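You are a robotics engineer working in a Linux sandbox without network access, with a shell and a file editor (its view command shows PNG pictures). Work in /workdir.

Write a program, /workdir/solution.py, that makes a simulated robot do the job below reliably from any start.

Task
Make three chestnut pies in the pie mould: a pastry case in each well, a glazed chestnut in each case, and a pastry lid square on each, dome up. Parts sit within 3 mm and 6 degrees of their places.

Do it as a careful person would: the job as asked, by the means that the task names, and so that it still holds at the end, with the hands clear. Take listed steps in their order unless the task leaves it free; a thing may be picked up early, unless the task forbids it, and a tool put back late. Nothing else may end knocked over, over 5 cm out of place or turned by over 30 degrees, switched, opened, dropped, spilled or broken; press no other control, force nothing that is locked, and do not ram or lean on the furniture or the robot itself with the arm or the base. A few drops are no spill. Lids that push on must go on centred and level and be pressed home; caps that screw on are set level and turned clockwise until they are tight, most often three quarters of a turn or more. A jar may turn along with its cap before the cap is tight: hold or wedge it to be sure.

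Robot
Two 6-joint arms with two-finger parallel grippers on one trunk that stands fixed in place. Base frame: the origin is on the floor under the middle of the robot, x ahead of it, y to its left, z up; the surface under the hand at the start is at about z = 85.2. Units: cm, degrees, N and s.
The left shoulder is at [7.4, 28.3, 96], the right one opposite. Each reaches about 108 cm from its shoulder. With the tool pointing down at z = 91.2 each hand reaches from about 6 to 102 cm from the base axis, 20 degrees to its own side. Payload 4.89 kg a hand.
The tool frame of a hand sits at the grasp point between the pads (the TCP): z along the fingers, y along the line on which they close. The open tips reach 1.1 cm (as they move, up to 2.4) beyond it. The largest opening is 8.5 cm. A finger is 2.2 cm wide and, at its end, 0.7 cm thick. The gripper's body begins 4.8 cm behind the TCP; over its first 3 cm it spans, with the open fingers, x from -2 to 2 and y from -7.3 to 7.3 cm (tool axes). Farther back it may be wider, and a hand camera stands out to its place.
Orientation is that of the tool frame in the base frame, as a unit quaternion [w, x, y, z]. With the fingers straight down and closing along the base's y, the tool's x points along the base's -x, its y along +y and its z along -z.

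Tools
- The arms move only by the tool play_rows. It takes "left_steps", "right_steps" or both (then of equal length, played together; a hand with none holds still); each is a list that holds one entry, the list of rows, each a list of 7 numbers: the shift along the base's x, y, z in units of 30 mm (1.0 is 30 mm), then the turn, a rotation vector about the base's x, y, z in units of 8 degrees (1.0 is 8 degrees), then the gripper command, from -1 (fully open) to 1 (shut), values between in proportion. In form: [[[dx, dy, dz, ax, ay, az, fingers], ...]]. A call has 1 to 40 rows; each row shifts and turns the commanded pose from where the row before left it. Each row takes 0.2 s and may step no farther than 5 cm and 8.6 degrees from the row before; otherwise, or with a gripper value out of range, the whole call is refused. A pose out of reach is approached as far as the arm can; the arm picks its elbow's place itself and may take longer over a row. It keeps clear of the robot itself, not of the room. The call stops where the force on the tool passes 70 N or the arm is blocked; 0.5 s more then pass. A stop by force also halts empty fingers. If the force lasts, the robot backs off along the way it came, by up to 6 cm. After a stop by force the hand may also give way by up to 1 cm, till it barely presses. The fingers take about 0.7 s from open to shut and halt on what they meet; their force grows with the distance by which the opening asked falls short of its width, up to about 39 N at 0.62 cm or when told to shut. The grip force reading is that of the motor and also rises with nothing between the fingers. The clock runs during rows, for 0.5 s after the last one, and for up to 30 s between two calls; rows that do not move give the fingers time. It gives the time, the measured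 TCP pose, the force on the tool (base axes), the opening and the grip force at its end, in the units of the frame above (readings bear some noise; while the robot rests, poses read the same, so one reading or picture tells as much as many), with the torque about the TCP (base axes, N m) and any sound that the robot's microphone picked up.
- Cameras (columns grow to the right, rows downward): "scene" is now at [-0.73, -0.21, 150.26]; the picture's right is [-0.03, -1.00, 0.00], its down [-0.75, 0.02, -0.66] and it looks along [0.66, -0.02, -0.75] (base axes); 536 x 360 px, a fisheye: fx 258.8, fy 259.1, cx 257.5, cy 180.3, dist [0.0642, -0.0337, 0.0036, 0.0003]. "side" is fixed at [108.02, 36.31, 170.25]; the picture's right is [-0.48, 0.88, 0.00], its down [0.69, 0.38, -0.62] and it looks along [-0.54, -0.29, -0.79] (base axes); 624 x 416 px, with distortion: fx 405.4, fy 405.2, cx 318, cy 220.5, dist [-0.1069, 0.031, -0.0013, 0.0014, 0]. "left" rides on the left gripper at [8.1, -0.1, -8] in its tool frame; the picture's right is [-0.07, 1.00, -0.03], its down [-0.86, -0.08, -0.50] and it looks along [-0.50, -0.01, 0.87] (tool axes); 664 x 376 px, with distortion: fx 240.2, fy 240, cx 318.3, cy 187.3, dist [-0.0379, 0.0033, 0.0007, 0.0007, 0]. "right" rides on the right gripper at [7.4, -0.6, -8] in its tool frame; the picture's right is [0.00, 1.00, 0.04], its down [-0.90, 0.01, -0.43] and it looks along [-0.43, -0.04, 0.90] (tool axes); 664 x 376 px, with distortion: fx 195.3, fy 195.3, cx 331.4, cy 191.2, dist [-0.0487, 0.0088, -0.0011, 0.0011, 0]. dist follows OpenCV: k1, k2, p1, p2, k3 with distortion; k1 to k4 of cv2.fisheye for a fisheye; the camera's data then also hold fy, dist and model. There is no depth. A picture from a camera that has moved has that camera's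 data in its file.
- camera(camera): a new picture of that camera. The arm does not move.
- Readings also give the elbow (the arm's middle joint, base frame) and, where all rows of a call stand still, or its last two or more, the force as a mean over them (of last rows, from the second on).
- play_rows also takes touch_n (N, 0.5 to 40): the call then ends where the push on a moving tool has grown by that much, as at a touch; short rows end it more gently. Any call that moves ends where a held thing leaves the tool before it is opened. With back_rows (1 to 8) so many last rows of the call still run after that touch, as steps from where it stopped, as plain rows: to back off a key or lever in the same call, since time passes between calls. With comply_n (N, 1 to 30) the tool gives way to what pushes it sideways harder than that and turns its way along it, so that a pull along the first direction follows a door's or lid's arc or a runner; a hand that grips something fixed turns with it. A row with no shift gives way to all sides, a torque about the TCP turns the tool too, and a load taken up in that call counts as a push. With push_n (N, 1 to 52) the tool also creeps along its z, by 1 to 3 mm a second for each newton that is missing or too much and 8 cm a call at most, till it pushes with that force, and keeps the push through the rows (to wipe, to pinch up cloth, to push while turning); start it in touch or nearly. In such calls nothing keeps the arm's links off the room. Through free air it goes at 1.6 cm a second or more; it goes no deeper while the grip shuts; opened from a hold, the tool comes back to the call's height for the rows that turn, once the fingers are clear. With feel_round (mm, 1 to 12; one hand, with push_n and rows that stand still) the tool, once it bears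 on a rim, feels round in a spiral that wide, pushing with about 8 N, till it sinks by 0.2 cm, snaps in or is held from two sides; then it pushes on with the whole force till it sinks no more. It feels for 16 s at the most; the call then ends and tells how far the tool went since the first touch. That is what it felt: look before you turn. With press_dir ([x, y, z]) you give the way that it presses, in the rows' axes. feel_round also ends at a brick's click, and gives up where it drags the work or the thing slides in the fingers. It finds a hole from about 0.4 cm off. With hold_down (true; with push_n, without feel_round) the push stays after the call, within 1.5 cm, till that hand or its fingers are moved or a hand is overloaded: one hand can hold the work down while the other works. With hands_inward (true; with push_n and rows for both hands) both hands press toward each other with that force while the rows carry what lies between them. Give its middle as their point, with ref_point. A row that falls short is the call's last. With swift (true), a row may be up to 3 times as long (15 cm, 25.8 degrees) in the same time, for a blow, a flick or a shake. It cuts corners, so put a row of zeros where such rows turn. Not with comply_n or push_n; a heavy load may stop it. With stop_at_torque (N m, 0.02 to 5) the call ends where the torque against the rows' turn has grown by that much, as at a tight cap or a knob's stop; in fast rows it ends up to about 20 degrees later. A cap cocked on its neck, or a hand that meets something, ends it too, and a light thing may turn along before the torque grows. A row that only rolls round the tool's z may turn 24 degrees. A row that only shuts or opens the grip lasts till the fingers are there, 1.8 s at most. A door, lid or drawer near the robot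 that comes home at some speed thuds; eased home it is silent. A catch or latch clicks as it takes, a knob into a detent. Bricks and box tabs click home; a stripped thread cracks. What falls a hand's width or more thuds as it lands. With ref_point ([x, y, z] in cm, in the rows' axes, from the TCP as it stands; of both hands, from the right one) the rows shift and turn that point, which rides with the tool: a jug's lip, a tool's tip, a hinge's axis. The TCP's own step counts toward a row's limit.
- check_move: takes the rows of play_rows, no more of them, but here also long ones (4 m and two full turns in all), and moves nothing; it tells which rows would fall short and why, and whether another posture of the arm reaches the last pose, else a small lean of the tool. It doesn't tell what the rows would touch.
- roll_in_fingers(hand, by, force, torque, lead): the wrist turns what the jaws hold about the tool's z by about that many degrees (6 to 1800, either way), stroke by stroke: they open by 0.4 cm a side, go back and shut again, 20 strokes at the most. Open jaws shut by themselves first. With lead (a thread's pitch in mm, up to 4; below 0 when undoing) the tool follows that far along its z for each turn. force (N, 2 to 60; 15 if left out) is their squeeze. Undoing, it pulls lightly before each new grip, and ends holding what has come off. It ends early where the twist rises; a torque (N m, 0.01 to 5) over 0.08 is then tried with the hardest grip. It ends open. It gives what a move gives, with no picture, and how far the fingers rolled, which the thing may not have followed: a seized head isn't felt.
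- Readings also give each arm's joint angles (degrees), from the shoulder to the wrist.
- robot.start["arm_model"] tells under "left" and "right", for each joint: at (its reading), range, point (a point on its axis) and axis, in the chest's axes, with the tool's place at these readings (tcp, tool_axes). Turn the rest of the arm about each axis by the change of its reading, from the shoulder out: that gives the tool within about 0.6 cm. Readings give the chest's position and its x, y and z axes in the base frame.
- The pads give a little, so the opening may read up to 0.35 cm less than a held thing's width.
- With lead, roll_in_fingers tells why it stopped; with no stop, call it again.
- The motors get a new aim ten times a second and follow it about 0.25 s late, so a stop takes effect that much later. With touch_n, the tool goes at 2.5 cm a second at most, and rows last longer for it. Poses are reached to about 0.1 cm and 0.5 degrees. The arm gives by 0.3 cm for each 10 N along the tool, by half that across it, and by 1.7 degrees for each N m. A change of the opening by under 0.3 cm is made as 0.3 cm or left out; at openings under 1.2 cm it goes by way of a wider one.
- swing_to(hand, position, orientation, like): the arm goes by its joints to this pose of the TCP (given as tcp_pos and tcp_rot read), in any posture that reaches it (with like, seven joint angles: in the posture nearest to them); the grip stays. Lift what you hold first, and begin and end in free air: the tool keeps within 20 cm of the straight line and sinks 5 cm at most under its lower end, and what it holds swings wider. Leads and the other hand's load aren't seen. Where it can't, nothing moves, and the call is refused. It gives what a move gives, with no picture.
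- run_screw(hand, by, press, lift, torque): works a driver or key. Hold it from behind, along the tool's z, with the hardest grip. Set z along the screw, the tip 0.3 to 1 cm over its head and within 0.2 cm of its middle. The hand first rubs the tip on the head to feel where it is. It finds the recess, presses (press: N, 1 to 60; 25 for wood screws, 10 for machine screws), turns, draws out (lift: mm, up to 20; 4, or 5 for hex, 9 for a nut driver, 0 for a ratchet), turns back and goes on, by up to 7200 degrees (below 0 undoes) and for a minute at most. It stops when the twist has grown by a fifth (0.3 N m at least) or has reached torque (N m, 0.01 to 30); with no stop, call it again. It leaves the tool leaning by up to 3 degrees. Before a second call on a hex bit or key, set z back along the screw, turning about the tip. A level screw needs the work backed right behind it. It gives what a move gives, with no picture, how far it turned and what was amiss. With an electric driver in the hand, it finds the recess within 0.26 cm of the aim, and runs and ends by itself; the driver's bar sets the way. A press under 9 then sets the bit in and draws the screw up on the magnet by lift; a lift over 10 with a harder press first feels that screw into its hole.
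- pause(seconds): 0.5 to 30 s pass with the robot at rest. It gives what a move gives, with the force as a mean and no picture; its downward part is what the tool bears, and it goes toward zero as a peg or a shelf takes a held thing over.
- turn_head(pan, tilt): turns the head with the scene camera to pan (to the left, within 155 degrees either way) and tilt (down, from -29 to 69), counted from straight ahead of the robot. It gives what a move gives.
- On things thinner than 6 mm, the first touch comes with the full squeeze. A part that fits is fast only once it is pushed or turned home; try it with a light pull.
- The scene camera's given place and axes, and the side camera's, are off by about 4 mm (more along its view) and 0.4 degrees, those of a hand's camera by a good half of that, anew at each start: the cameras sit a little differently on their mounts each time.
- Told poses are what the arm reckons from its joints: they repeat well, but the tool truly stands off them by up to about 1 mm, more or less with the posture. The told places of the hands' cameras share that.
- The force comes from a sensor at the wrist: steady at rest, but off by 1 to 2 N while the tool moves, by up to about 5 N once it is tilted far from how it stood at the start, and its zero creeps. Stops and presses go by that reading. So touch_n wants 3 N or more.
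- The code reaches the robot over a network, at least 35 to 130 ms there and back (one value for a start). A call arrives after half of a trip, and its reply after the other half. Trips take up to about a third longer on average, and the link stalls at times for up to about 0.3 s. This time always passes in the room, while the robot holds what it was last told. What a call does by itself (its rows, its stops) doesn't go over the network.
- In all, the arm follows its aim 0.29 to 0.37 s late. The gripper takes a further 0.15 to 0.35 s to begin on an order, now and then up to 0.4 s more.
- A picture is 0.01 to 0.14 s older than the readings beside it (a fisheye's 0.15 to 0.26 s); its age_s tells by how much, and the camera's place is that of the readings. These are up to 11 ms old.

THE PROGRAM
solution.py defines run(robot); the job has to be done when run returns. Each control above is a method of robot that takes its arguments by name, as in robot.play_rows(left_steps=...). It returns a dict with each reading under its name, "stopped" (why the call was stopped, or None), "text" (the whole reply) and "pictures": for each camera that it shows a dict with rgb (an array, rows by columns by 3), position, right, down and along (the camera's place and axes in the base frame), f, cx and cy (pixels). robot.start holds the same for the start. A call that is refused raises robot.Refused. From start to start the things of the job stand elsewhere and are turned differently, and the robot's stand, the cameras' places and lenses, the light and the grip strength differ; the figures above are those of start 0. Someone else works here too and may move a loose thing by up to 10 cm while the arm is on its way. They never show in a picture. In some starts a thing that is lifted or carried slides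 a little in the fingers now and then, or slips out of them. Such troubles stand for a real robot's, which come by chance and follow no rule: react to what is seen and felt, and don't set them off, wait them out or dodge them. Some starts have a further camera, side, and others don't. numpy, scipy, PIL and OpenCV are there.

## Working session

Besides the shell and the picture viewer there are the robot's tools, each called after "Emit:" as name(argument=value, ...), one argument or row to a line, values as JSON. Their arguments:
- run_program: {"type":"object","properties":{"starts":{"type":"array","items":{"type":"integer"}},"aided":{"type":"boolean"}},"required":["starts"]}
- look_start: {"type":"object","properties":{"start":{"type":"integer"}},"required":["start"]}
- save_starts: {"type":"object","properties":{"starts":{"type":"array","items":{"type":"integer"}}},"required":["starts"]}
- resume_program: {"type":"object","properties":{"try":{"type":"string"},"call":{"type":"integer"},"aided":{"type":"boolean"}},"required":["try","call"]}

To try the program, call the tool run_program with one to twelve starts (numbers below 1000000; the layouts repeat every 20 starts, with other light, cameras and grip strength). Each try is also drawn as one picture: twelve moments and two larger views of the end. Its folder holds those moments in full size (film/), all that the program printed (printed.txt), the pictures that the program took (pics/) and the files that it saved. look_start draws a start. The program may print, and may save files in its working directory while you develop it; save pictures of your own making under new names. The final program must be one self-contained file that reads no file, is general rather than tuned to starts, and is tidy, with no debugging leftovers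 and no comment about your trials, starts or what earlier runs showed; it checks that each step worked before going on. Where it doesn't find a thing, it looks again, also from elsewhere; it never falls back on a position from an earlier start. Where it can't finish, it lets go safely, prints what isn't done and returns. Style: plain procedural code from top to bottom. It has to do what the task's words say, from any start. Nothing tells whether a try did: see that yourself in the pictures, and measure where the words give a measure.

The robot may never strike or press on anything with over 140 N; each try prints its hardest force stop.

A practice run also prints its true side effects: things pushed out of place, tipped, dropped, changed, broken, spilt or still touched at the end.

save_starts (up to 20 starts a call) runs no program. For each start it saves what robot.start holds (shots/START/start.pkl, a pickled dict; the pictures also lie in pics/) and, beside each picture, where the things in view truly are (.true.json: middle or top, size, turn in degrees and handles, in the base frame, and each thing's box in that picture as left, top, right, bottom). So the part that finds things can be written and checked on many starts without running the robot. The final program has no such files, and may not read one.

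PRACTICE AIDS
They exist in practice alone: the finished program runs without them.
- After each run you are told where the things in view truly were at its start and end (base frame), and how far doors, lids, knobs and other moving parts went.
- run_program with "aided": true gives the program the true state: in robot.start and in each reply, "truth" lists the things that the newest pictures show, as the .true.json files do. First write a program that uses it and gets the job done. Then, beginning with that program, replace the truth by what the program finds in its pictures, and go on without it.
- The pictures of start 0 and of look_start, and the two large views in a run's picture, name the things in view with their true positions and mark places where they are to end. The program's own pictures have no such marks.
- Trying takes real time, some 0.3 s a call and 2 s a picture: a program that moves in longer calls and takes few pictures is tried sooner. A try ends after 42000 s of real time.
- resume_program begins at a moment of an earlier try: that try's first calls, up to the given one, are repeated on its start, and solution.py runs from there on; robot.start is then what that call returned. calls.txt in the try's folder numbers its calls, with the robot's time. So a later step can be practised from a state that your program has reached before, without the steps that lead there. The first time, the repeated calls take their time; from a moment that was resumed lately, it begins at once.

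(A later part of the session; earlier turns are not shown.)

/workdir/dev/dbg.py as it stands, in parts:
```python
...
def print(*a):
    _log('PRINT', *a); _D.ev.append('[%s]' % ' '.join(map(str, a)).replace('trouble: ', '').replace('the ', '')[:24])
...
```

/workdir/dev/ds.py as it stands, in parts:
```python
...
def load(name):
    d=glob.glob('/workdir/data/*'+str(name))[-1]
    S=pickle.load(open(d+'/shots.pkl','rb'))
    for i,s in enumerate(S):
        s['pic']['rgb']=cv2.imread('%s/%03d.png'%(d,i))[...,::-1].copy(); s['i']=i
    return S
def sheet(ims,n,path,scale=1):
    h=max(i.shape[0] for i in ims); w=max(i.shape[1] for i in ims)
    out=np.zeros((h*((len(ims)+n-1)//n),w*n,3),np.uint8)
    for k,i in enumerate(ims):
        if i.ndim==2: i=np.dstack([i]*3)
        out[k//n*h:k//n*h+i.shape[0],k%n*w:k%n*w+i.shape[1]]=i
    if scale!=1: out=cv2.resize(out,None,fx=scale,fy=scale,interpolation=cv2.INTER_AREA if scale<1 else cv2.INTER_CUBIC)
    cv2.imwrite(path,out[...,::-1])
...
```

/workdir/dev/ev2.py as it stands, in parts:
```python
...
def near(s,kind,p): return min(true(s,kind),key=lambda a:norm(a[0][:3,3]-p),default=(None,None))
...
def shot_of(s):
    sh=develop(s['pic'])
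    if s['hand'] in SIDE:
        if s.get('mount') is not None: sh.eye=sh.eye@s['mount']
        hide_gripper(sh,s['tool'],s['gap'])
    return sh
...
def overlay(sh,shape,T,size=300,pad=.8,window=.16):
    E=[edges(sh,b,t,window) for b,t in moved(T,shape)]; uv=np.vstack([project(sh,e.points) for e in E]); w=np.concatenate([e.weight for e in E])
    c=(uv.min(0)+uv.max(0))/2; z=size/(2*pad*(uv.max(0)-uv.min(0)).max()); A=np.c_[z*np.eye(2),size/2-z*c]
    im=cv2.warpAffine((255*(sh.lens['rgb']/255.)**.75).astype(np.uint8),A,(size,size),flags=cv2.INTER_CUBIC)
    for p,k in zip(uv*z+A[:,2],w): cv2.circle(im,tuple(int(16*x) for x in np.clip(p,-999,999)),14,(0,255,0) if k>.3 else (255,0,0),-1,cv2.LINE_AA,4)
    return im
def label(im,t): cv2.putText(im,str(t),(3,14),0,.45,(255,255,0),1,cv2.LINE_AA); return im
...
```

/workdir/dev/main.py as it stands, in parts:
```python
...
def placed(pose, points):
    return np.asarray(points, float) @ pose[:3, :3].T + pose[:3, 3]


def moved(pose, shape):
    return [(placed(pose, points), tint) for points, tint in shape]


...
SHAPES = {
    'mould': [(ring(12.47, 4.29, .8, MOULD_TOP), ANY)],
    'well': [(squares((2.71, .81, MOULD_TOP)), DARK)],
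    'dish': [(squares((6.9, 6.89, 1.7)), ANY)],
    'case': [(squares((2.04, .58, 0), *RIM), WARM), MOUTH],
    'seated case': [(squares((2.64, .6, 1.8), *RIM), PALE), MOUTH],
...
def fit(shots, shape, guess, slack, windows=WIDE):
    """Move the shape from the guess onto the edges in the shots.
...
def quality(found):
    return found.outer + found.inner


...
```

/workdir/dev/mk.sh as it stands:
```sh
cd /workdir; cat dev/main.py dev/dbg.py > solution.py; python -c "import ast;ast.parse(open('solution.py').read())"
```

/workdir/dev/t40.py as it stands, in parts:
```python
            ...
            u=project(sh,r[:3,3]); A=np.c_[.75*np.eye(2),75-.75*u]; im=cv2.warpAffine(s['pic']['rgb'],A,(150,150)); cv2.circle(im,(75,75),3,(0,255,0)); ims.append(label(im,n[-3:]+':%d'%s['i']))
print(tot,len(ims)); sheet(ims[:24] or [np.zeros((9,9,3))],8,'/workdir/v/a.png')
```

View /workdir/runs/035_start504/film.png

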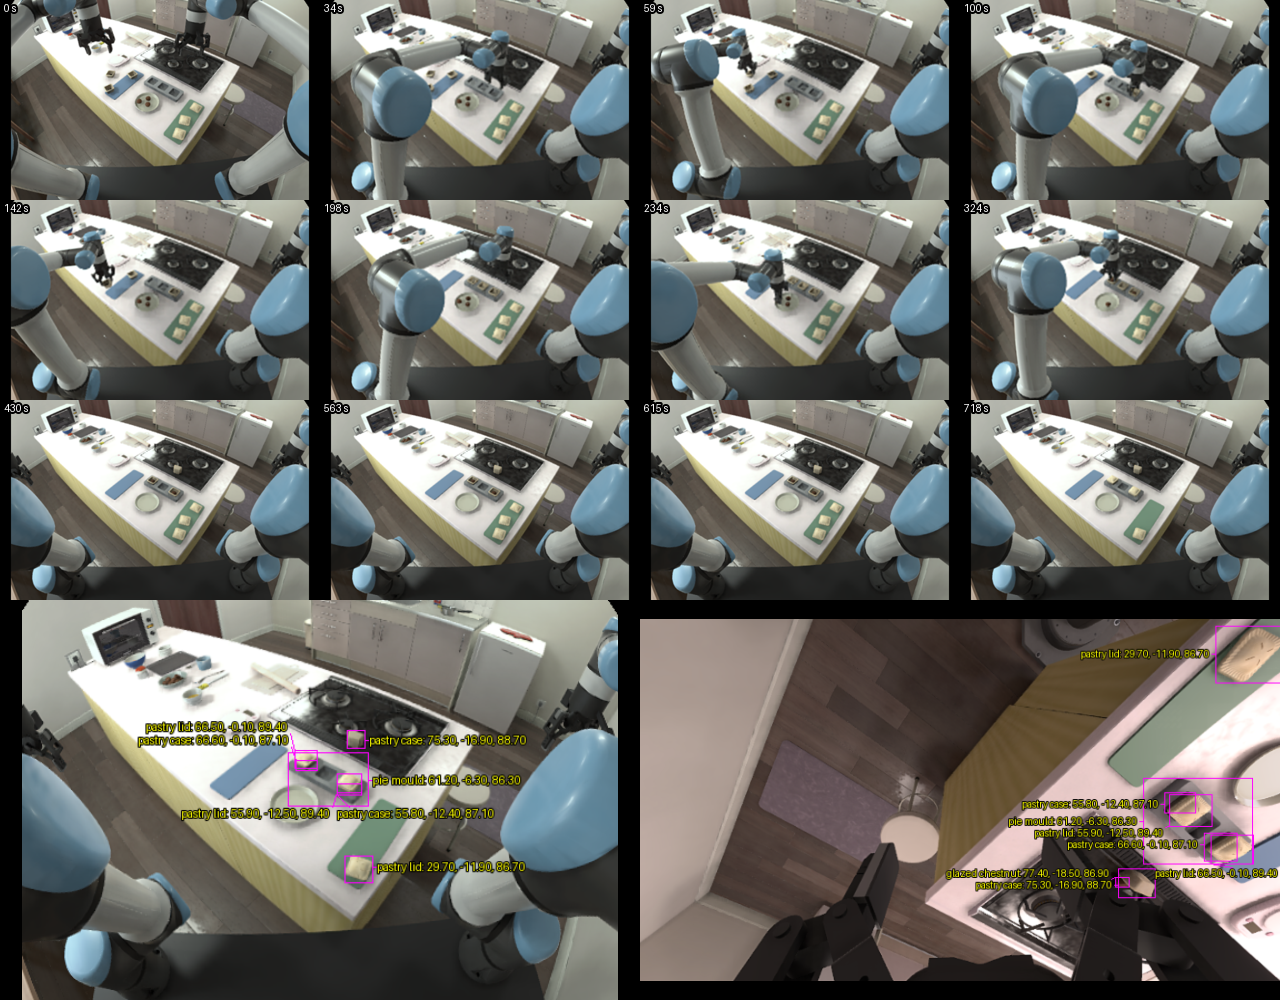

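```bash
cd /workdir && ls runs/035_start504/pics | head -8; ls runs/035_start504/pics | wc -l; cat runs/035_start504/pics/$(ls runs/035_start504/pics | grep json | sed -n 6p); grep camera runs/035_start504/calls.txt | head -40 | awk '{printf "%s:%s ", $1,$2}'; cat dev/ds.py
```

```text
000_left.json
000_left.png
000_right.json
000_right.png
000_scene.json
000_scene.png
000_side.json
000_side.png
224
{"position": [-1.02, -0.41, 149.85], "right": [-0.0547, -0.9985, 0.0], "down": [-0.7865, 0.0431, -0.6161], "along": [0.6152, -0.0337, -0.7877], "f": 257.4, "cx": 266.3, "cy": 185.8, "fy": 257.7, "dist": [0.111, -0.0288, 0.0064, 0.0011], "model": "fisheye", "age_s": 0.225}5:10.3 6:10.9 8:17.6 10:21.8 12:25.9 14:30.0 21:48.4 24:51.1 34:68.5 42:81.5 44:82.8 46:84.9 48:87.5 51:93.3 60:107.8 68:120.6 70:125.0 72:127.2 75:130.7 84:146.3 92:159.9 94:162.9 96:164.9 99:168.7 109:182.3 117:195.5 119:197.8 121:199.6 123:201.3 126:209.1 128:214.8 131:219.9 144:244.9 147:247.9 156:261.2 167:277.1 175:291.2 177:293.9 180:299.0 189:314.5 import pickle, glob, cv2, numpy as np, os
def load(name):
    d=glob.glob('/workdir/data/*'+str(name))[-1]
    S=pickle.load(open(d+'/shots.pkl','rb'))
    for i,s in enumerate(S):
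        s['pic']['rgb']=cv2.imread('%s/%03d.png'%(d,i))[...,::-1].copy(); s['i']=i
    return S
def sheet(ims,n,path,scale=1):
    h=max(i.shape[0] for i in ims); w=max(i.shape[1] for i in ims)
    out=np.zeros((h*((len(ims)+n-1)//n),w*n,3),np.uint8)
    for k,i in enumerate(ims):
        if i.ndim==2: i=np.dstack([i]*3)
        out[k//n*h:k//n*h+i.shape[0],k%n*w:k%n*w+i.shape[1]]=i
    if scale!=1: out=cv2.resize(out,None,fx=scale,fy=scale,interpolation=cv2.INTER_AREA if scale<1 else cv2.INTER_CUBIC)
    cv2.imwrite(path,out[...,::-1])
import json
def starts():
    for d in sorted(glob.glob('/workdir/shots/*'),key=lambda d:int(d.split('/')[-1])):
        st=pickle.load(open(d+'/start.pkl','rb'))
        for c,p in st['pictures'].items():
            yield dict(start=int(d.split('/')[-1]),hand=c,pic=p,tag='start',truth=json.load(open('%s/pics/000_%s.true.json'%(d,c)))['things'],r=st)
```

```bash
cd /workdir/dev && cat >> ds.py <<'E'
def runpics(name):
    out=[]
    for f in sorted(glob.glob('/workdir/runs/*%s/pics/*.json'%name)):
        b=os.path.basename(f)
        if b.startswith('000') or 'true' in b: continue
        p=json.load(open(f)); p['rgb']=cv2.imread(f[:-5]+'.png')[...,::-1].copy(); p['name']=b[:-5]; out.append(p)
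    return out
E
python - <<'E'
from ds import *
P=runpics('035_start504')
for i,p in enumerate(P[:34]): print(i,p['name'],np.round(p['position']),end=' | ')
ims=[]
for i in range(8,20):
    im=P[i]['rgb'].copy(); cv2.putText(im,str(i),(5,40),0,1.3,(255,0,0),3); ims.append(im)
sheet(ims,3,'/workdir/v/a.png',.65)
E
```

```text
0 006_scene [ -1.  -0. 150.] | 1 007_scene [ -1.  -0. 150.] | 2 010_left [ 55.  -2. 113.] | 3 012_left [ 63.  -0. 108.] | 4 015_left [ 57.  -3. 103.] | 5 017_left [ 56. -11. 108.] | 6 027_left [ 70.  30. 107.] | 7 030_left [ 68.  32. 100.] | 8 043_left [ 50.  -7. 103.] | 9 053_left [ 53.  -9. 104.] | 10 055_left [ 51.  -9. 108.] | 11 057_left [ 48.  -6. 119.] | 12 060_left [ 53.  -9. 104.] | 13 064_left [ 50. -18. 100.] | 14 075_left [ 50.  -7. 103.] | 15 084_left [ 53.  -9. 104.] | 16 087_left [ 56.  28. 107.] | 17 090_left [ 51.  28. 118.] | 18 093_left [ 54.  23. 101.] | 19 104_left [ 55.  -1. 103.] | 20 114_left [ 58.  -3. 104.] | 21 116_left [ 68.  15. 107.] | 22 118_left [ 63.  16. 118.] | 23 122_left [ 69.  20. 101.] | 24 133_left [ 60.   6. 103.] | 25 142_left [ 63.   3. 104.] | 26 145_left [ 53. -10. 104.] | 27 147_left [ 58.  -3. 104.] | 28 149_left [ 63.   3. 104.] | 29 153_scene [ -1.  -0. 150.] | 30 155_left [ 46.  11. 107.] | 31 158_left [ 45.   2. 100.] | 32 173_left [ 48.   6. 107.] | 33 177_left [ 46.   7. 100.] | 
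```

View /workdir/v/a.png

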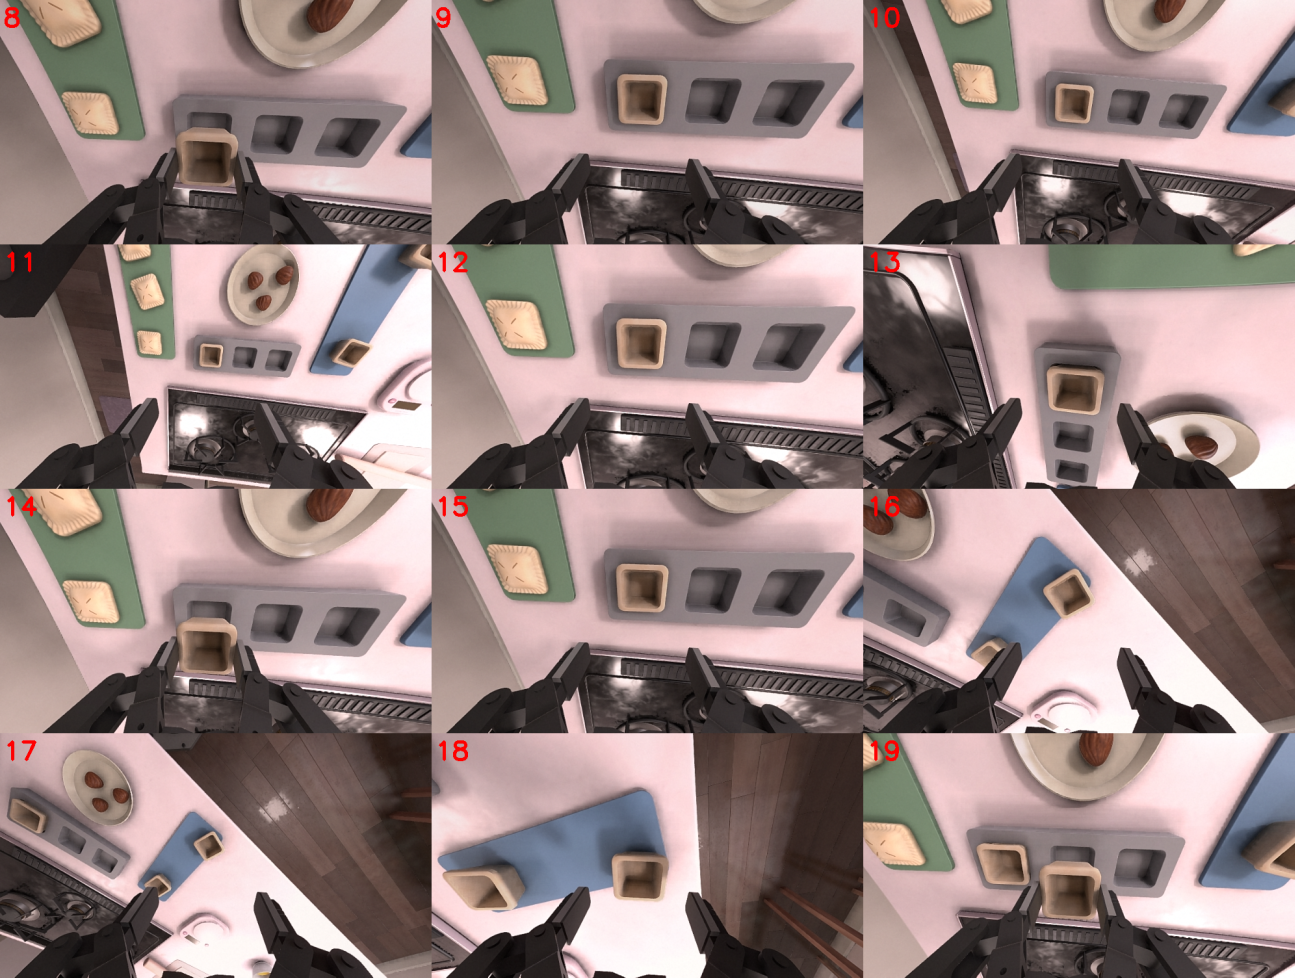

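```bash
cd /workdir/dev && python - <<'E'
from ds import *
P=runpics('035_start504')
for i,p in list(enumerate(P))[34:56]: print(i,p['name'],np.round(p['position']),end=' | ')
ims=[]
for i in range(38,50):
    im=P[i]['rgb'].copy(); cv2.putText(im,str(i),(5,40),0,1.3,(255,0,0),3); ims.append(im)
sheet(ims,3,'/workdir/v/a.png',.65)
E
sed -n 189,235p ../runs/035_start504/calls.txt | awk '{printf "%s:%s%s ", $1,$2,substr($4,1,1)}'
```

```text
34 187_left [ 50.  -7. 101.] | 35 199_left [ 53.  -9. 104.] | 36 208_left [ 53.  -9. 104.] | 37 210_left [ 43.   6. 107.] | 38 213_left [ 44.   0. 100.] | 39 223_left [ 60.   6. 102.] | 40 236_left [ 63.   3. 104.] | 41 245_left [ 64.   3. 104.] | 42 247_left [ 43.   6. 107.] | 43 250_left [ 40.   2. 100.] | 44 260_left [ 55.  -1. 102.] | 45 273_left [ 58.  -3. 104.] | 46 275_left [ 56.  -3. 108.] | 47 277_left [ 52.  -0. 119.] | 48 279_left [ 60.  -9. 107.] | 49 281_left [ 78.  -7. 107.] | 50 284_left [ 64. -26. 107.] | 51 286_left [ 62.  -7. 107.] | 52 288_left [ 79.  -4. 107.] | 53 290_left [ 66. -24. 107.] | 54 294_scene [ -1.  -0. 150.] | 55 296_left [ 61.   3. 108.] | 189:314.5c 190:316.7p 191:319.8p 192:321.3p 193:322.2p 194:324.1p 195:325.0p 196:326.6p 197:328.2p 198:329.2p 199:330.7p 200:332.4p 201:332.5c 202:334.3p 203:335.4p 204:339.6p 205:341.5p 206:343.2p 207:344.3p 208:346.0p 209:346.1c 210:348.6p 211:348.8c 212:351.0p 213:352.1p 214:352.2c 215:354.0p 216:354.9p 217:356.3p 218:359.2p 219:360.5p 220:361.4p 221:363.1p 222:365.6p 223:365.8c 224:368.0p 225:371.1p 226:372.6p 227:373.5p 228:375.7p 229:376.6p 230:378.1p 231:379.4p 232:380.3p 233:381.8p 234:383.6p 235:383.7c 
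```

View /workdir/v/a.png

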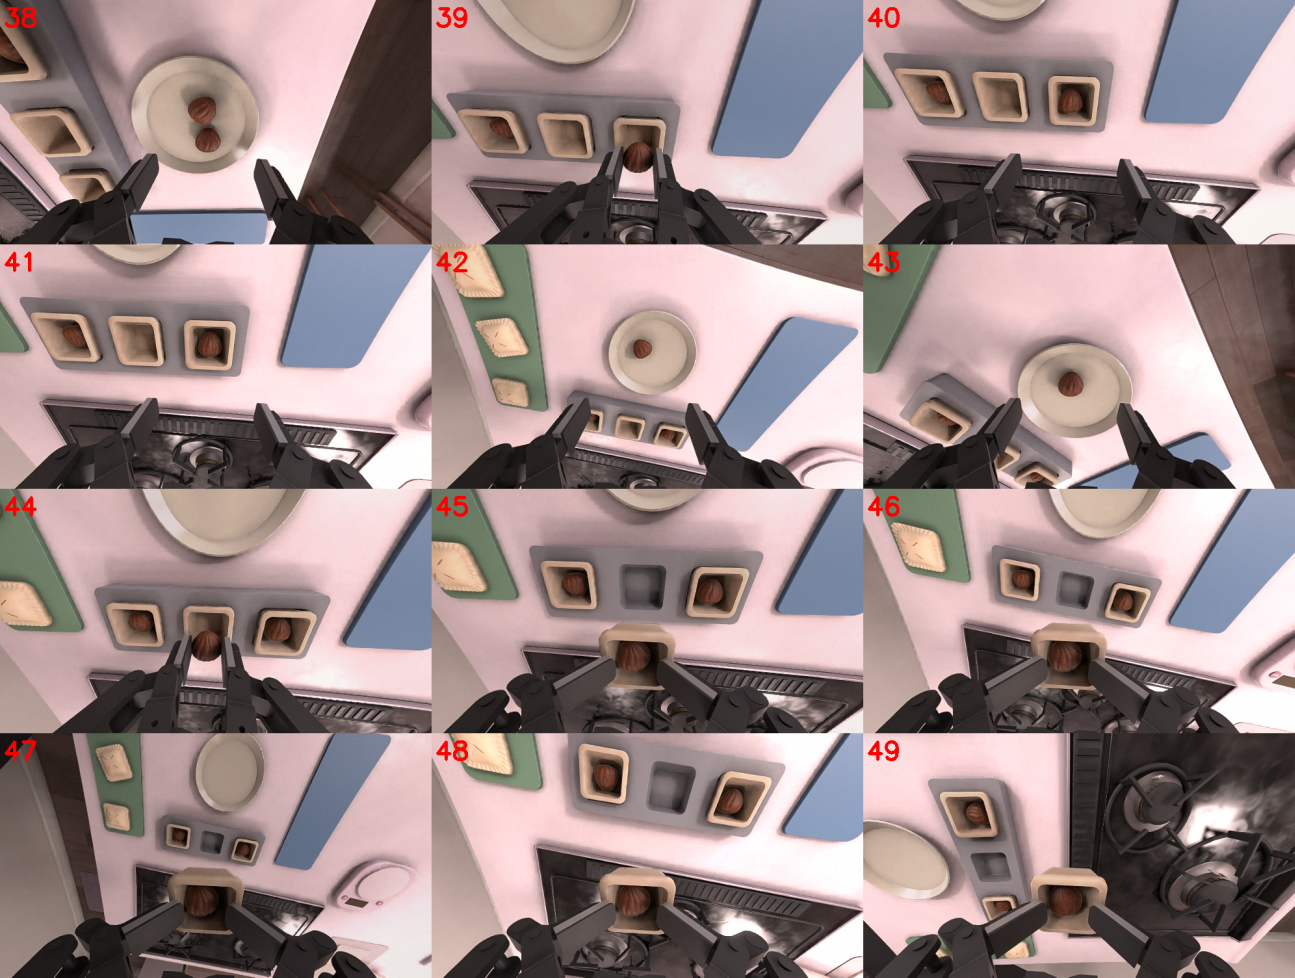

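```bash
cd /workdir && grep camera runs/035_start504/calls.txt | sed -n 45,46p; sed -n 223,236p runs/035_start504/calls.txt; echo; sed -n 189,201p runs/035_start504/calls.txt | awk '{printf "%s:%s%s ", $1,$2,substr($4,1,1)}'; echo; grep -h -A3 "grip 3.10" runs/02[2-9]*/log.txt runs/03*/log.txt | grep "grip" | awk '{print $3,$4,$5}' | sort | uniq -c | sort -k2,2 -k3,3n | awk '{printf "%s x%s/%s/%s; ", $2,$1,$3,$4}'
```

```text
223 365.8 s camera
235 383.7 s camera
223 365.8 s camera
224 368.0 s play_rows
225 371.1 s play_rows
226 372.6 s play_rows
227 373.5 s play_rows
228 375.7 s play_rows
229 376.6 s play_rows
230 378.1 s play_rows
231 379.4 s play_rows
232 380.3 s play_rows
233 381.8 s play_rows
234 383.6 s play_rows
235 383.7 s camera
236 385.0 s play_rows

189:314.5c 190:316.7p 191:319.8p 192:321.3p 193:322.2p 194:324.1p 195:325.0p 196:326.6p 197:328.2p 198:329.2p 199:330.7p 200:332.4p 201:332.5c 
2.70 x1/2.51/0.0; 2.70 x1/2.51/0.1; 2.70 x3/2.52/0.1; 2.70 x4/2.52/0.0; 2.70 x2/2.53/0.0; 2.70 x2/2.53/0.1; 2.70 x1/2.55/0.1; 2.70 x1/2.55/0.2; 2.70 x3/2.55/0.0; 2.70 x1/2.56/0.3; 2.70 x3/2.56/0.0; 2.70 x6/2.56/0.1; 2.70 x1/2.57/0.0; 2.70 x1/2.57/0.2; 2.70 x3/2.57/0.1; 2.70 x1/2.59/0.1; 2.70 x4/2.59/0.0; 2.70 x1/2.6/0.0; 2.70 x1/2.6/0.1; 2.70 x1/2.62/0.0; 2.70 x1/2.62/0.1; 2.70 x14/2.64/0.1; 2.70 x22/2.64/0.0; 2.70 x3/2.65/0.2; 2.70 x4/2.65/0.0; 2.70 x6/2.65/0.1; 2.70 x1/2.67/0.1; 2.70 x2/2.67/0.0; 2.70 x2/2.69/0.1; 2.70 x1/2.71/0.0; 2.70 x1/2.71/0.1; 2.70 x3/2.73/0.1; 2.70 x5/2.73/0.0; 2.70 x1/2.75/0.0; 2.70 x1/2.75/0.2; 2.70 x1/2.79/0.0; 2.70 x1/2.79/0.1; 2.70 x2/2.81/0.0; 2.70 x1/2.83/0.0; 2.70 x3/2.83/0.1; 2.70 x1/3.0/12.2; 2.70 x1/3.0/8.3; 2.70 x1/3.01/8.4; 3.10 x2/3.0/0.1; 3.10 x1/3.05/0.0; 3.10 x1/3.07/0.1; 3.10 x1/3.08/0.0; 3.10 x1/3.08/0.1; 3.10 x1/3.11/0.1; 3.10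 x5/3.12/0.0; 3.10 x12/3.12/0.1; 3.10 x5/3.13/0.1; 3.10 x6/3.13/0.0; 3.10 x1/3.14/0.1; 3.10 x3/3.14/0.0; 3.10 x1/3.15/0.0; 3.10 x6/3.15/0.1; 3.10 x1/3.16/0.2; 3.10 x2/3.16/0.1; 3.10 x6/3.16/0.0; 3.10 x1/3.17/0.2; 3.10 x4/3.17/0.0; 3.10 x7/3.17/0.1; 3.10 x1/3.18/0.1; 3.10 x1/3.2/0.0; 3.10 x2/3.21/0.0; 3.60 x1/3.59/0.0; 3.60 x1/3.6/0.1; 
```

```bash
cd /workdir/dev && sh mk.sh
```

```text
(no output)
```

Emit:
run_program(
  starts=[504],
  aided=true,
)

```text
start 504: the program ran to its end; ended at 2582 s after 1618 calls; force stops 0; side effects: none; picture: runs/036_start504/film.png
truly, at the start (base frame, cm): pie mould middle [61.2, -6.3, 86.3], turned 50.0 degrees; pastry case middle [61.4, 27.2, 87.3], turned -148.0 degrees; glazed chestnut middle [53.1, 2.9, 86.8], turned -115.0 degrees; pastry lid middle [29.7, -11.9, 86.7], turned -26.0 degrees; pastry case middle [76.4, 29.1, 86.7], turned -105.0 degrees; glazed chestnut middle [51.0, 8.0, 86.8], turned 135.0 degrees; pastry lid middle [37.2, -15.8, 86.7], turned 159.0 degrees; pastry case middle [73.3, 13.3, 87.3], turned -143.0 degrees; glazed chestnut middle [48.4, 3.2, 86.8], turned 97.0 degrees; pastry lid middle [44.9, -23.5, 86.7], turned -40.0 degrees; green board middle [38.0, -16.5, 85.5], turned 51.0 degrees; shallow chestnut dish middle [50.5, 3.7, 86.1], turned 42.0 degrees; blue board middle [67.7, 18.1, 85.5], turned 51.0 degrees; small pan support middle [84.6, -16.4, 87.9], turned 50.0 degrees
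truly, at the end (base frame, cm): pie mould middle [61.1, -6.3, 86.3], turned 49.0 degrees; pastry case middle [67.5, 32.5, 86.7], turned -151.0 degrees; glazed chestnut middle [53.1, 2.9, 86.8], turned -115.0 degrees; pastry lid middle [29.7, -11.9, 86.7], turned -26.0 degrees; pastry case middle [55.8, -12.6, 87.1], turned 140.0 degrees; glazed chestnut middle [51.0, 8.0, 86.8], turned 135.0 degrees; pastry lid middle [37.2, -15.8, 86.7], turned 159.0 degrees; pastry case middle [73.0, 14.6, 87.3], turned -105.0 degrees; glazed chestnut middle [48.4, 3.2, 86.8], turned 97.0 degrees; pastry lid middle [44.9, -23.5, 86.7], turned -40.0 degrees
truly, parts that move: scale power button slides from 0 (shut) to 2 (open) mm: -0 at the start, -0 to -0 on the way, -0 at the end; scale tare button slides from 0 (shut) to 2 (open) mm: -0 at the start, -0 to -0 on the way, -0 at the end
M ca C F !check ca !check !check ca !check !check ca !check !check ca !check !pick ca !check !pick ca !check !pick ca !check !pick ca !check !pick ca !check !check ca !check !check ca !check !check ca !check !check ca !check !check ca !check !check ca !check !check ca !check !check ca !check !pick ca !check !pick ca !check !pick ca !check !pick ca !check !pick ca !check !check ca !check slip !check !check !check ca !check !check ca !check !check ca !check T !check ca !check !check ca !check !check ca !check !check / ca T T T !check !check !check ca T T T !check !check !check ca !pick ca T slip T T !check !check !check ca T T T !check !check !check ca T T T !check !check !check ca ca T T T !check !check !check ca T T T T !check !check !check ca T T T !check !check !check ca T T T !check !check !check ca T T T !check !check !check ca T T T !check !check !check ca T slip !check !check !check ca ca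 ca ca !check slip !check !check !check ca S(t15 true t15 d0.1) U(c-0 l0 r0) ca T T T !check 
BAD -- -- 0.09 | -- -- -- | -- -- -- | 395 pics
```

```bash
cd /workdir && f=runs/036_start504/log.txt; grep -v "pic \|spot_parts\|stray" $f | cut -c1-190 | sed -n 1,34p; echo ...; grep -B3 -A6 "grip 3.1" $f | grep -v "pic " | cut -c1-170
```

```text
6 FIND_MOULD 
10    spot_mould  -> <61.21 -6.27 84.69 y-129.7 t0.0> o0.97 i0.96 s1.00
10 BRING  case [(76 29 0.85), (73 14 0.82), (62 28 0.68)]
10 CALIBRATE 
10 FOLLOW_MOULD 
18    spot_mould  -> <60.90 -6.13 85.79 y50.0 t0.0> o0.53 i0.97 s1.00
43    STOP stopped in row 22 (left hand): the force on the tool changed by as muc [-0.6, -0.1, 0.9] <55.97 -12.63 89.17 y-40.1 t0.3> 6.85 0.0
43    calibrated <61.24 -6.30 85.24 y-130.1 t0.0> [-0.03  0.1   0.69]
49 PICK  case way(left c0 <76.50 29.10 85.15 y-14.8 t0.0> q0 lean0 w2) 
54    grip 6.60 6.64 0.0 [-0.1, 0.0, 0.5] <76.52 29.14 91.79 y-14.5 t0.2> err [ 0.02  0.04 -0.05]
61    STOP stopped in row 1 (left hand): the held thing left the tool; the comman [-0.4, -0.7, 0.3] <76.42 29.07 89.25 y-15.1 t0.2> 5.08 1.9
62    grip 5.00 5.04 0.9 [-0.2, -0.1, 0.2] <76.42 29.07 89.26 y-15.1 t0.2> err [-0.03 -0.    0.  ]
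62    pick  -> True
62 PLACE  case way(left c0 <76.50 29.10 85.15 y-14.8 t0.0> q0 lean0 w2)
69    in_hand <0.00 0.03 0.05 y-0.1 t0.1>  o0.91 i0.91 s0.62 5.04 1.6
69    track True <61.24 -6.28 85.28 y-130.1 t0.0> o0.78 i0.98 s0.80
78    grip 6.60 6.64 0.0 [-0.3, -0.8, 0.6] <55.91 -12.60 89.69 y-39.7 t0.2> err [-0.03 -0.02  0.01]
80    place  -> True
83    track True <61.23 -6.31 85.28 y-130.0 t0.0> o0.80 i0.96 s1.00
83    inspect ('case', 2) None 85.27 y-129.6 t7.2> o0.87 i0.79 s1.00 TRUE [ 0.03 -0.01  0.05 -0.02  0.  ]
83    check  -> False
83 BRING  case [(73 14 0.82), (62 28 0.68), (56 -13 2.00)]
89    track True <61.25 -6.34 85.27 y-130.0 t0.0> o0.81 i0.96 s1.00
89    inspect ('case', 2) None 85.28 y-129.5 t6.9> o0.87 i0.69 s1.00 TRUE [ 0.03 -0.01  0.05 -0.01  0.  ]
89    check  -> False
89 PICK  case way(left c20 <56.27 -12.71 85.13 y50.5 t5.6> q270 lean5 w2) 
94    grip 6.60 6.64 0.1 [-0.4, -0.1, 0.7] <56.02 -12.70 91.86 y-39.4 t1.7> err [-0.02 -0.01  0.02]
103    STOP stopped in row 1 (left hand): the held thing left the tool; the comman [-0.2, 0.0, 1.2] <56.28 -12.84 89.66 y-40.0 t4.9> 5.17 0.6
104    grip 5.00 5.12 4.2 [0.4, 0.0, 0.8] <56.28 -12.84 89.69 y-40.0 t4.7> err [-0.03 -0.    0.31]
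104    pick  -> True
104 PLACE  case way(left c20 <56.27 -12.71 85.13 y50.5 t5.6> q270 lean5 w2)
107    in_hand <-0.28 0.03 -0.01 y-0.2 t0.2>  o0.88 i0.81 s0.65 5.04 1.3
107    track True <61.20 -6.33 85.28 y-130.1 t0.0> o0.78 i0.98 s0.78
116    grip 6.60 6.64 0.0 [0.3, 0.1, 0.6] <56.35 -12.99 89.78 y-40.0 t4.9> err [ 0.1  -0.06  0.02]
...
```

```bash
cd /workdir/dev; cat t28.py; cat t27.py; cat ev2.py | head -60; grep "inspect ('case" ../runs/036_start504/log.txt | cut -c1-130 | sed -n 1,44p | awk 'NR%2==1'
```

```text
# overlays of chosen inspections: run:index
from ev2 import *; import sys
ims=[]
for a in sys.argv[1:]:
    n,i=a.split(':'); s=load(runs(n[:3]+'_start'+n[4:])[0])[int(i)]
    j=job_of(s); p=placed(s['tool'],(4,0,9)); w=min(range(3),key=lambda w:norm(seat(j,w)[:3,3]-p))
    k=list(PARTS)[len(j.wells[w])]; T,t=near(s,k,seat(j,w,k)[:3,3]); M0=j.mould.copy()
    sh=shot_of(s); main.look=lambda *a:sh; main.follow_mould=lambda *a:print('follow')
    P=main.inspect(j,k,w); M=true(s,'mould')[0][0]
    print(a,k,w,'P-T',None if P is None else (P-T)[:3,3],'M-Mt',(j.mould-M)[:3,3],'before',(M0-M)[:3,3],wrap(yaw_of(j.mould)-yaw_of(M),180).round(2))
    ims.append(label(overlay(sh,SHAPES.get('seated '+k,SHAPES[k]),T if P is None else P,pad=1.1 if k=='chestnut' else .8),a))
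    ims.append(overlay(sh,mould_shape(j,w),j.mould,pad=.55))
sheet(ims,4,'/workdir/v/t28.png')
# replay all inspections
from ev2 import *; import sys, collections
E=collections.defaultdict(list); Q=collections.defaultdict(list); R={'full':[],'empty':[]}
last={}
_fit=main.fit
def fit2(*a): last['f']=_fit(*a); return last['f']
main.fit=fit2
_t=main.track_mould
def t2(*a,**k): r=_t(*a,**k); last['q']=quality(last['f']); return True
main.track_mould=t2
_m=np.median
for n in runs(*sys.argv[1:]):
    c=collections.Counter()
    for s in load(n):
        if s['tag']!='inspect': continue
        j=job_of(s); p=placed(s['tool'],(4,0,9)); w=min(range(3),key=lambda w:norm(seat(j,w)[:3,3]-p))
        if len(j.wells[w])>2: continue
        k=list(PARTS)[len(j.wells[w])]; T,t=near(s,k,seat(j,w,k)[:3,3]); c[k]+=1
        if t is None or t['tilt'] or apart(T,seat(j,w))>1 or c[k]>30: continue
        sh=shot_of(s); main.look=lambda *a:sh
        P=main.inspect(j,k,w); Q[k].append((last['q'],last['f'].outer,last['f'].inner))
        if P is None: print('None',n,s['i'],k); continue
        e=(P-T-j.mould+true(s,'mould')[0][0])[:3,3]; E[k].append([norm(e[:2]),*(s['tool'][:3,:3].T@e)[:2],wrap(yaw_of(P)-yaw_of(T),360 if k=='chestnut' else 90)])
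        if norm(e[:2])>.2: print(n,s['i'],k,np.array(E[k][-1]))
for k,A in E.items():
    A=np.array(A); print(k,len(A),'rms %.3f'%np.sqrt((A[:,0]**2).mean()),np.percentile(A[:,0],(95,100)),A[:,1:].mean(0),'track/outer/inner',np.percentile(Q[k],(0,10),axis=0).T.round(2).tolist())
from ds import *; import main; from main import *
np.set_printoptions(precision=2,suppress=True,linewidth=170)
NAMES={'pastry case':'case','pastry lid':'lid','glazed chestnut':'chestnut','pie mould':'mould','shallow chestnut dish':'dish'}
H={'case':2.9,'lid':1.8,'chestnut':2.1,'mould':2.2,'dish':1.7}
def true(s,kind): return [(frame([*t['centre'][:2],t['centre'][2]-H[kind]/2 if t['tilt'] else (t['foot_top_z'][0]+t['foot_top_z'][1]+t['centre'][2])/3-H[kind]/2],(0,0,t['yaw'])),t) for t in s['truth'] or [] if NAMES.get(t['name'])==kind]
def near(s,kind,p): return min(true(s,kind),key=lambda a:norm(a[0][:3,3]-p),default=(None,None))
def F(T): return '<%.2f %.2f %.2f y%.1f t%.1f>' % (*T[:3, 3], yaw_of(T), tilt_of(T))
def shot_of(s):
    sh=develop(s['pic'])
    if s['hand'] in SIDE:
        if s.get('mount') is not None: sh.eye=sh.eye@s['mount']
        hide_gripper(sh,s['tool'],s['gap'])
    return sh
def job_of(s): return Record(mould=s['mould'],wells=s['wells'],counters={},hand=s['hand'],aim=s['tool'])
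def overlay(sh,shape,T,size=300,pad=.8,window=.16):
    E=[edges(sh,b,t,window) for b,t in moved(T,shape)]; uv=np.vstack([project(sh,e.points) for e in E]); w=np.concatenate([e.weight for e in E])
    c=(uv.min(0)+uv.max(0))/2; z=size/(2*pad*(uv.max(0)-uv.min(0)).max()); A=np.c_[z*np.eye(2),size/2-z*c]
    im=cv2.warpAffine((255*(sh.lens['rgb']/255.)**.75).astype(np.uint8),A,(size,size),flags=cv2.INTER_CUBIC)
    for p,k in zip(uv*z+A[:,2],w): cv2.circle(im,tuple(int(16*x) for x in np.clip(p,-999,999)),14,(0,255,0) if k>.3 else (255,0,0),-1,cv2.LINE_AA,4)
    return im
def label(im,t): cv2.putText(im,str(t),(3,14),0,.45,(255,255,0),1,cv2.LINE_AA); return im
def true_wells(s,M):
    W=[{},{},{}]
    for i in range(3):
        for k in PARTS:
            for T,_ in true(s,k):
                d=(inv(M)@T)[:3,3]-(8.2*(i-1),0,PARTS[k].seat)
                if norm(d[:2])<1 and abs(d[2])<.4: W[i][k]=inv(M)@T
    return W
def calibrated(name):
    """all shots with mounts from the calibration views, height set by the truth"""
    S=load(name); mounts={}
    for h in SIDE:
        C=[s for s in S if s['tag'] in('calib',) and s['hand']==h]
        if not C:
            I=[s['i'] for s in S if s['tag']=='calibrate' and s['hand']==h]
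            if not I: continue
            C=S[I[-1]-3:I[-1]+1]
        sh=[shot_of({**s,'mount':None}) for s in C]; M=true(C[0],'mould')[0][0]
        f=fit(sh,mould_shape(Record(mould=M,wells=true_wells(C[0],M))),M,(2,2,1,0,0,10,.3,.3,.3,.25,.25,.25)); dz=M[2,3]-f.pose[2,3]
        mounts[h]=Record(m=f.mount@inv(sh[0].eye)@raised(sh[0].eye,dz),f=f,M=M,Mv=raised(f.pose,dz),dz=dz)
    for s in S:
        s['kind']={'nut':'chestnut'}.get(s.get('kind'),s.get('kind'))
        s['shot']=shot_of({**s,'mount':mounts[s['hand']].m if s['hand'] in mounts else None})
    return S,mounts
def runs(*pats): return sorted(d.split('/')[-1] for p in pats for d in glob.glob('/workdir/data/%s*'%p))
83    inspect ('case', 2) None 85.27 y-129.6 t7.2> o0.87 i0.79 s1.00 TRUE [ 0.03 -0.01  0.05 -0.02  0.  ]
120    inspect ('case', 2) None 85.22 y-129.6 t8.1> o0.84 i0.80 s1.00 TRUE [ 0.03 -0.    0.05  0.05  0.  ]
162    inspect ('case', 2) None 85.02 y-130.2 t0.7> o0.99 i0.78 s1.00 TRUE [-0.06 -0.21  0.05  0.01  0.  ]
202    inspect ('case', 2) None 84.93 y-130.5 t1.5> o0.98 i0.90 s1.00 TRUE [ 0.02 -0.14  0.05 -0.92  0.  ]
224    inspect ('case', 2) None 84.97 y-130.5 t1.7> o0.98 i0.88 s1.00 TRUE [ 0.02 -0.14  0.05 -0.93  0.  ]
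255    inspect ('case', 2) None 84.99 y-130.5 t1.4> o0.98 i0.92 s1.00 TRUE [ 0.02 -0.14  0.05 -0.94  0.  ]
286    inspect ('case', 2) None 84.96 y-130.6 t1.4> o0.98 i0.92 s1.00 TRUE [ 0.02 -0.13  0.05 -0.87  0.  ]
326    inspect ('case', 2) None 85.06 y-130.4 t1.1> o0.99 i0.89 s1.00 TRUE [ 0.01 -0.28  0.05 -0.94  0.  ]
367    inspect ('case', 2) None 84.98 y-130.5 t1.8> o0.98 i0.78 s1.00 TRUE [ 0.02 -0.14  0.05  0.1   0.  ]
406    inspect ('case', 2) None 85.02 y-130.5 t0.4> o0.99 i0.79 s1.00 TRUE [ 0.01 -0.28  0.05 -0.93  0.  ]
446    inspect ('case', 2) None 84.93 y-130.4 t1.8> o0.98 i0.76 s1.00 TRUE [-0.06 -0.18  0.05  0.23  0.  ]
487    inspect ('case', 2) None 85.02 y-130.4 t0.9> o0.99 i0.90 s1.00 TRUE [-0.04 -0.05  0.05  0.2   0.  ]
528    inspect ('case', 2) None 84.94 y-130.5 t1.6> o0.97 i0.80 s1.00 TRUE [-0.12 -0.1   0.05 -0.74  0.  ]
570    inspect ('case', 2) None 84.98 y-130.2 t0.5> o0.99 i0.88 s1.00 TRUE [ 0.02 -0.1   0.05  0.33  0.  ]
610    inspect ('case', 2) None 84.96 y-130.3 t1.3> o0.98 i0.94 s1.00 TRUE [ 0.02 -0.1   0.05  0.33  0.  ]
642    inspect ('case', 2) None  84.96 y-40.4 t1.5> o0.98 i0.98 s1.00 TRUE [ 0.02 -0.11  0.05  0.31  0.  ]
673    inspect ('case', 2) None 84.97 y-130.3 t1.2> o0.98 i0.95 s1.00 TRUE [ 0.02 -0.11  0.05  0.31  0.  ]
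722    inspect ('case', 2) None 85.00 y-130.5 t0.3> o0.99 i0.83 s1.00 TRUE [ 0.01 -0.25  0.05 -0.69  0.  ]
754    inspect ('case', 0) None 86.23 y-125.7 t4.4> o0.00 i0.59 s1.00 TRUE None
758    inspect ('case', 2) None 85.01 y-131.3 t0.6> o0.99 i0.91 s1.00 TRUE [ 0.01 -0.25  0.05 -1.69  0.  ]
797    inspect ('case', 2) None 84.98 y-130.9 t1.2> o0.99 i0.95 s1.00 TRUE [ 0.09 -0.18  0.05 -0.67  0.  ]
837    inspect ('case', 2) None 85.01 y-131.2 t0.5> o0.99 i0.96 s1.00 TRUE [ 0.09 -0.16  0.05 -0.5   0.  ]
```

```bash
cd /workdir/dev && cat > t43.py <<'E'
from ev2 import *
S=pickle.load(open('/workdir/data/036_start504/shots.pkl','rb'))[:40]
for i,s in enumerate(S): s['pic']['rgb']=cv2.imread('/workdir/data/036_start504/%03d.png'%i)[...,::-1].copy(); s['i']=i
ims=[]
for s in S:
    if s['tag'] not in('inspect','pick') or s['i']>30: continue
    T,t=near(s,'case',placed(s['tool'],(4,0,9))); sh=shot_of(s); k='case' if s['i']<8 else 'seated case'
    R=[]
    for sx in np.arange(.9,1.03,.02):
        for sy in np.arange(.9,1.03,.02):
            f=fit([sh],moved(np.diag([sx,sy,1,1]),SHAPES[k]),T,(1,1,0,0,0,10),(.3,.2,.12,.1)); R.append((quality(f),sx,sy))
    print(s['i'],s['tag'],int(s['clock']),np.array(max(R)),{k:v for k,v in t.items() if k in('size','foot_top_z','yaw')})
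    if s['tag']=='inspect' and len(ims)<4: ims.append(label(overlay(sh,SHAPES[k],T),s['i']))
print(t)
sheet(ims,4,'/workdir/v/a.png')
E
python t43.py; grep -h "grip 5.00" ../runs/036_start504/log.txt | head -8 | cut -c1-60; for d in ../runs/02[3-7]* ../runs/03[13]*; do echo -n "$(basename $d): "; grep -h "grip 5.00" $d/log.txt | awk '{printf "%s/%s ",$4,$5}' | cut -c1-100; done
```

```text
7 pick 51 [1.76 1.   1.  ] {'size': [5.6, 5.6, 2.9], 'yaw': -105.0, 'foot_top_z': [85.2, 88.1]}
9 inspect 82 [1.78 0.96 1.  ] {'size': [5.6, 5.6, 2.9], 'yaw': -130.0, 'foot_top_z': [85.6, 88.5]}
12 inspect 88 [1.7  0.96 1.  ] {'size': [5.6, 5.6, 2.9], 'yaw': -130.0, 'foot_top_z': [85.6, 88.5]}
13 pick 91 [1.52 0.96 1.  ] {'size': [5.6, 5.6, 2.9], 'yaw': -130.0, 'foot_top_z': [85.6, 88.5]}
15 inspect 120 [1.79 0.96 1.  ] {'size': [5.6, 5.6, 2.9], 'yaw': -130.0, 'foot_top_z': [85.6, 88.5]}
18 inspect 126 [1.71 0.96 1.  ] {'size': [5.6, 5.6, 2.9], 'yaw': -130.0, 'foot_top_z': [85.6, 88.5]}
19 pick 132 [1.88 0.96 1.  ] {'size': [5.6, 5.6, 2.9], 'yaw': -130.0, 'foot_top_z': [85.6, 88.5]}
21 inspect 161 [1.76 0.96 0.96] {'size': [5.6, 5.6, 2.9], 'yaw': 140.0, 'foot_top_z': [85.6, 88.5]}
24 inspect 167 [1.77 0.96 0.96] {'size': [5.6, 5.6, 2.9], 'yaw': 140.0, 'foot_top_z': [85.6, 88.5]}
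25 pick 173 [1.69 0.96 0.96] {'size': [5.6, 5.6, 2.9], 'yaw': 140.0, 'foot_top_z': [85.6, 88.5]}
27 inspect 202 [1.81 0.94 0.96] {'size': [5.6, 5.6, 2.9], 'yaw': 49.0, 'foot_top_z': [85.6, 88.5]}
30 inspect 208 [1.81 0.96 0.96] {'size': [5.6, 5.6, 2.9], 'yaw': 49.0, 'foot_top_z': [85.6, 88.5]}
{'name': 'pastry case', 'centre': [55.8, -12.6, 87.1], 'size': [5.6, 5.6, 2.9], 'yaw': 49.0, 'tilt': 0, 'foot_top_z': [85.6, 88.5]}
62    grip 5.00 5.04 0.9 [-0.2, -0.1, 0.2] <76.42 29.07 89.2
104    grip 5.00 5.12 4.2 [0.4, 0.0, 0.8] <56.28 -12.84 89.6
142    grip 5.00 5.08 0.8 [-0.4, -0.4, 0.7] <55.97 -12.48 89
183    grip 5.00 5.04 1.3 [0.2, 0.1, 0.7] <56.23 -12.62 89.9
301    grip 5.00 5.08 2.9 [1.4, 0.0, 3.0] <55.87 -12.55 89.5
341    grip 5.00 5.04 1.1 [-0.1, 0.3, 1.5] <56.04 -12.53 89.
381    grip 5.00 5.08 2.3 [1.0, -0.9, 2.9] <55.85 -12.43 89.
421    grip 5.00 5.04 3.6 [1.9, -2.6, 6.4] <56.17 -12.52 89.
023_start200: 024_start200: 5.13/3.1 5.08/2.6 5.13/3.3 5.13/2.9 5.08/2.9 5.13/3.1 5.08/3.1 
024_start201: 5.13/2.8 5.13/3.1 5.08/3.4 5.13/3.1 5.13/2.7 5.13/2.8 
024_start208: 5.04/2.8 5.12/2.9 5.07/2.9 5.07/2.9 5.07/2.0 5.07/3.0 
024_start219: 5.12/3.3 5.08/2.3 5.08/2.7 5.05/2.2 5.08/3.4 5.08/3.1 
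025_start0: 025_start20: 026_start203: 5.04/3.2 5.13/2.5 5.13/2.9 
026_start205: 5.04/3.1 5.12/2.3 5.12/2.9 
026_start208: 4.99/3.0 5.07/2.6 5.07/3.2 
027_start302: 5.08/2.4 5.08/2.9 5.08/3.0 5.08/2.9 5.08/3.3 4.99/2.9 
027_start304: 5.11/2.6 5.11/2.8 5.11/2.0 5.11/2.9 5.11/3.0 5.11/3.1 
027_start306: 5.11/2.4 5.11/2.9 5.08/2.7 5.11/3.1 5.08/2.7 5.11/2.0 5.04/0.1 5.04/0.0 
027_start307: 4.91/3.9 5.12/2.8 5.12/2.7 
027_start309: 5.12/2.1 5.08/3.2 5.12/2.4 5.12/2.8 5.08/2.5 5.12/3.1 5.08/2.8 5.12/3.0 5.08/2.9 5.12/2.5 
027_start310: 5.13/2.6 5.08/3.1 5.13/3.0 4.99/0.1 4.99/0.0 5.08/2.6 5.13/2.9 5.13/2.8 5.08/3.1 4.99/0.0 4.99/0.1 5
027_start311: 5.11/2.8 5.09/2.4 5.11/2.5 5.11/2.6 5.11/3.1 5.11/2.8 
027_start312: 5.13/2.9 5.13/2.5 5.13/2.7 5.13/2.2 5.04/0.0 5.04/0.0 5.13/2.4 5.13/3.0 
027_start313: 5.04/2.5 5.08/2.1 5.01/3.3 5.08/1.4 4.97/2.3 5.08/2.3 5.01/2.7 5.01/3.9 5.08/1.6 
027_start317: 5.12/2.7 5.12/2.8 5.12/2.7 5.12/2.3 5.12/2.8 5.08/3.4 
031_start400: 5.13/2.9 5.01/0.2 5.01/0.1 5.07/2.7 5.04/0.1 5.04/0.1 5.07/1.7 5.13/2.8 5.01/0.0 5.01/0.1 5.07/3.4 5
031_start405: 5.13/2.3 5.0/0.1 5.0/0.0 5.13/2.4 5.13/2.2 5.08/3.6 5.13/2.6 5.13/2.5 5.0/0.1 5.0/0.1 5.13/2.8 4.97/
031_start414: 5.11/2.5 4.97/0.1 4.97/0.0 5.11/2.6 5.11/2.2 5.0/0.1 5.0/0.0 5.08/2.8 5.04/2.1 5.11/2.8 4.88/7.9 5.1
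031_start418: 5.12/2.8 5.12/2.8 5.02/0.0 5.02/0.1 5.08/3.1 5.12/2.7 5.02/0.0 5.02/0.1 5.12/2.2 5.12/2.8 5.12/2.8 5
033_start415: 4.97/4.0 5.0/0.0 5.0/0.0 5.08/3.6 5.08/2.5 5.05/0.1 5.05/0.1 5.05/3.5 5.08/3.2 5.0/3.5 4.97/4.5 4.97
033_start416: 5.12/2.7 5.08/3.2 5.04/0.1 5.04/0.0 5.12/2.0 5.08/2.7 5.04/0.1 5.04/0.0 5.12/3.2 5.08/2.7 5.12/2.6 5
033_start418: 5.12/2.9 5.02/0.2 5.02/0.1 5.12/2.6 5.12/2.5 4.95/0.2 4.95/0.0 5.15/2.4 5.12/2.5 5.12/2.7 5.12/2.4 5grep: ../runs/023_start200/log.txt: No such file or directory
grep: ../runs/025_start0/log.txt: No such file or directory
grep: ../runs/025_start20/log.txt: No such file or directory
```

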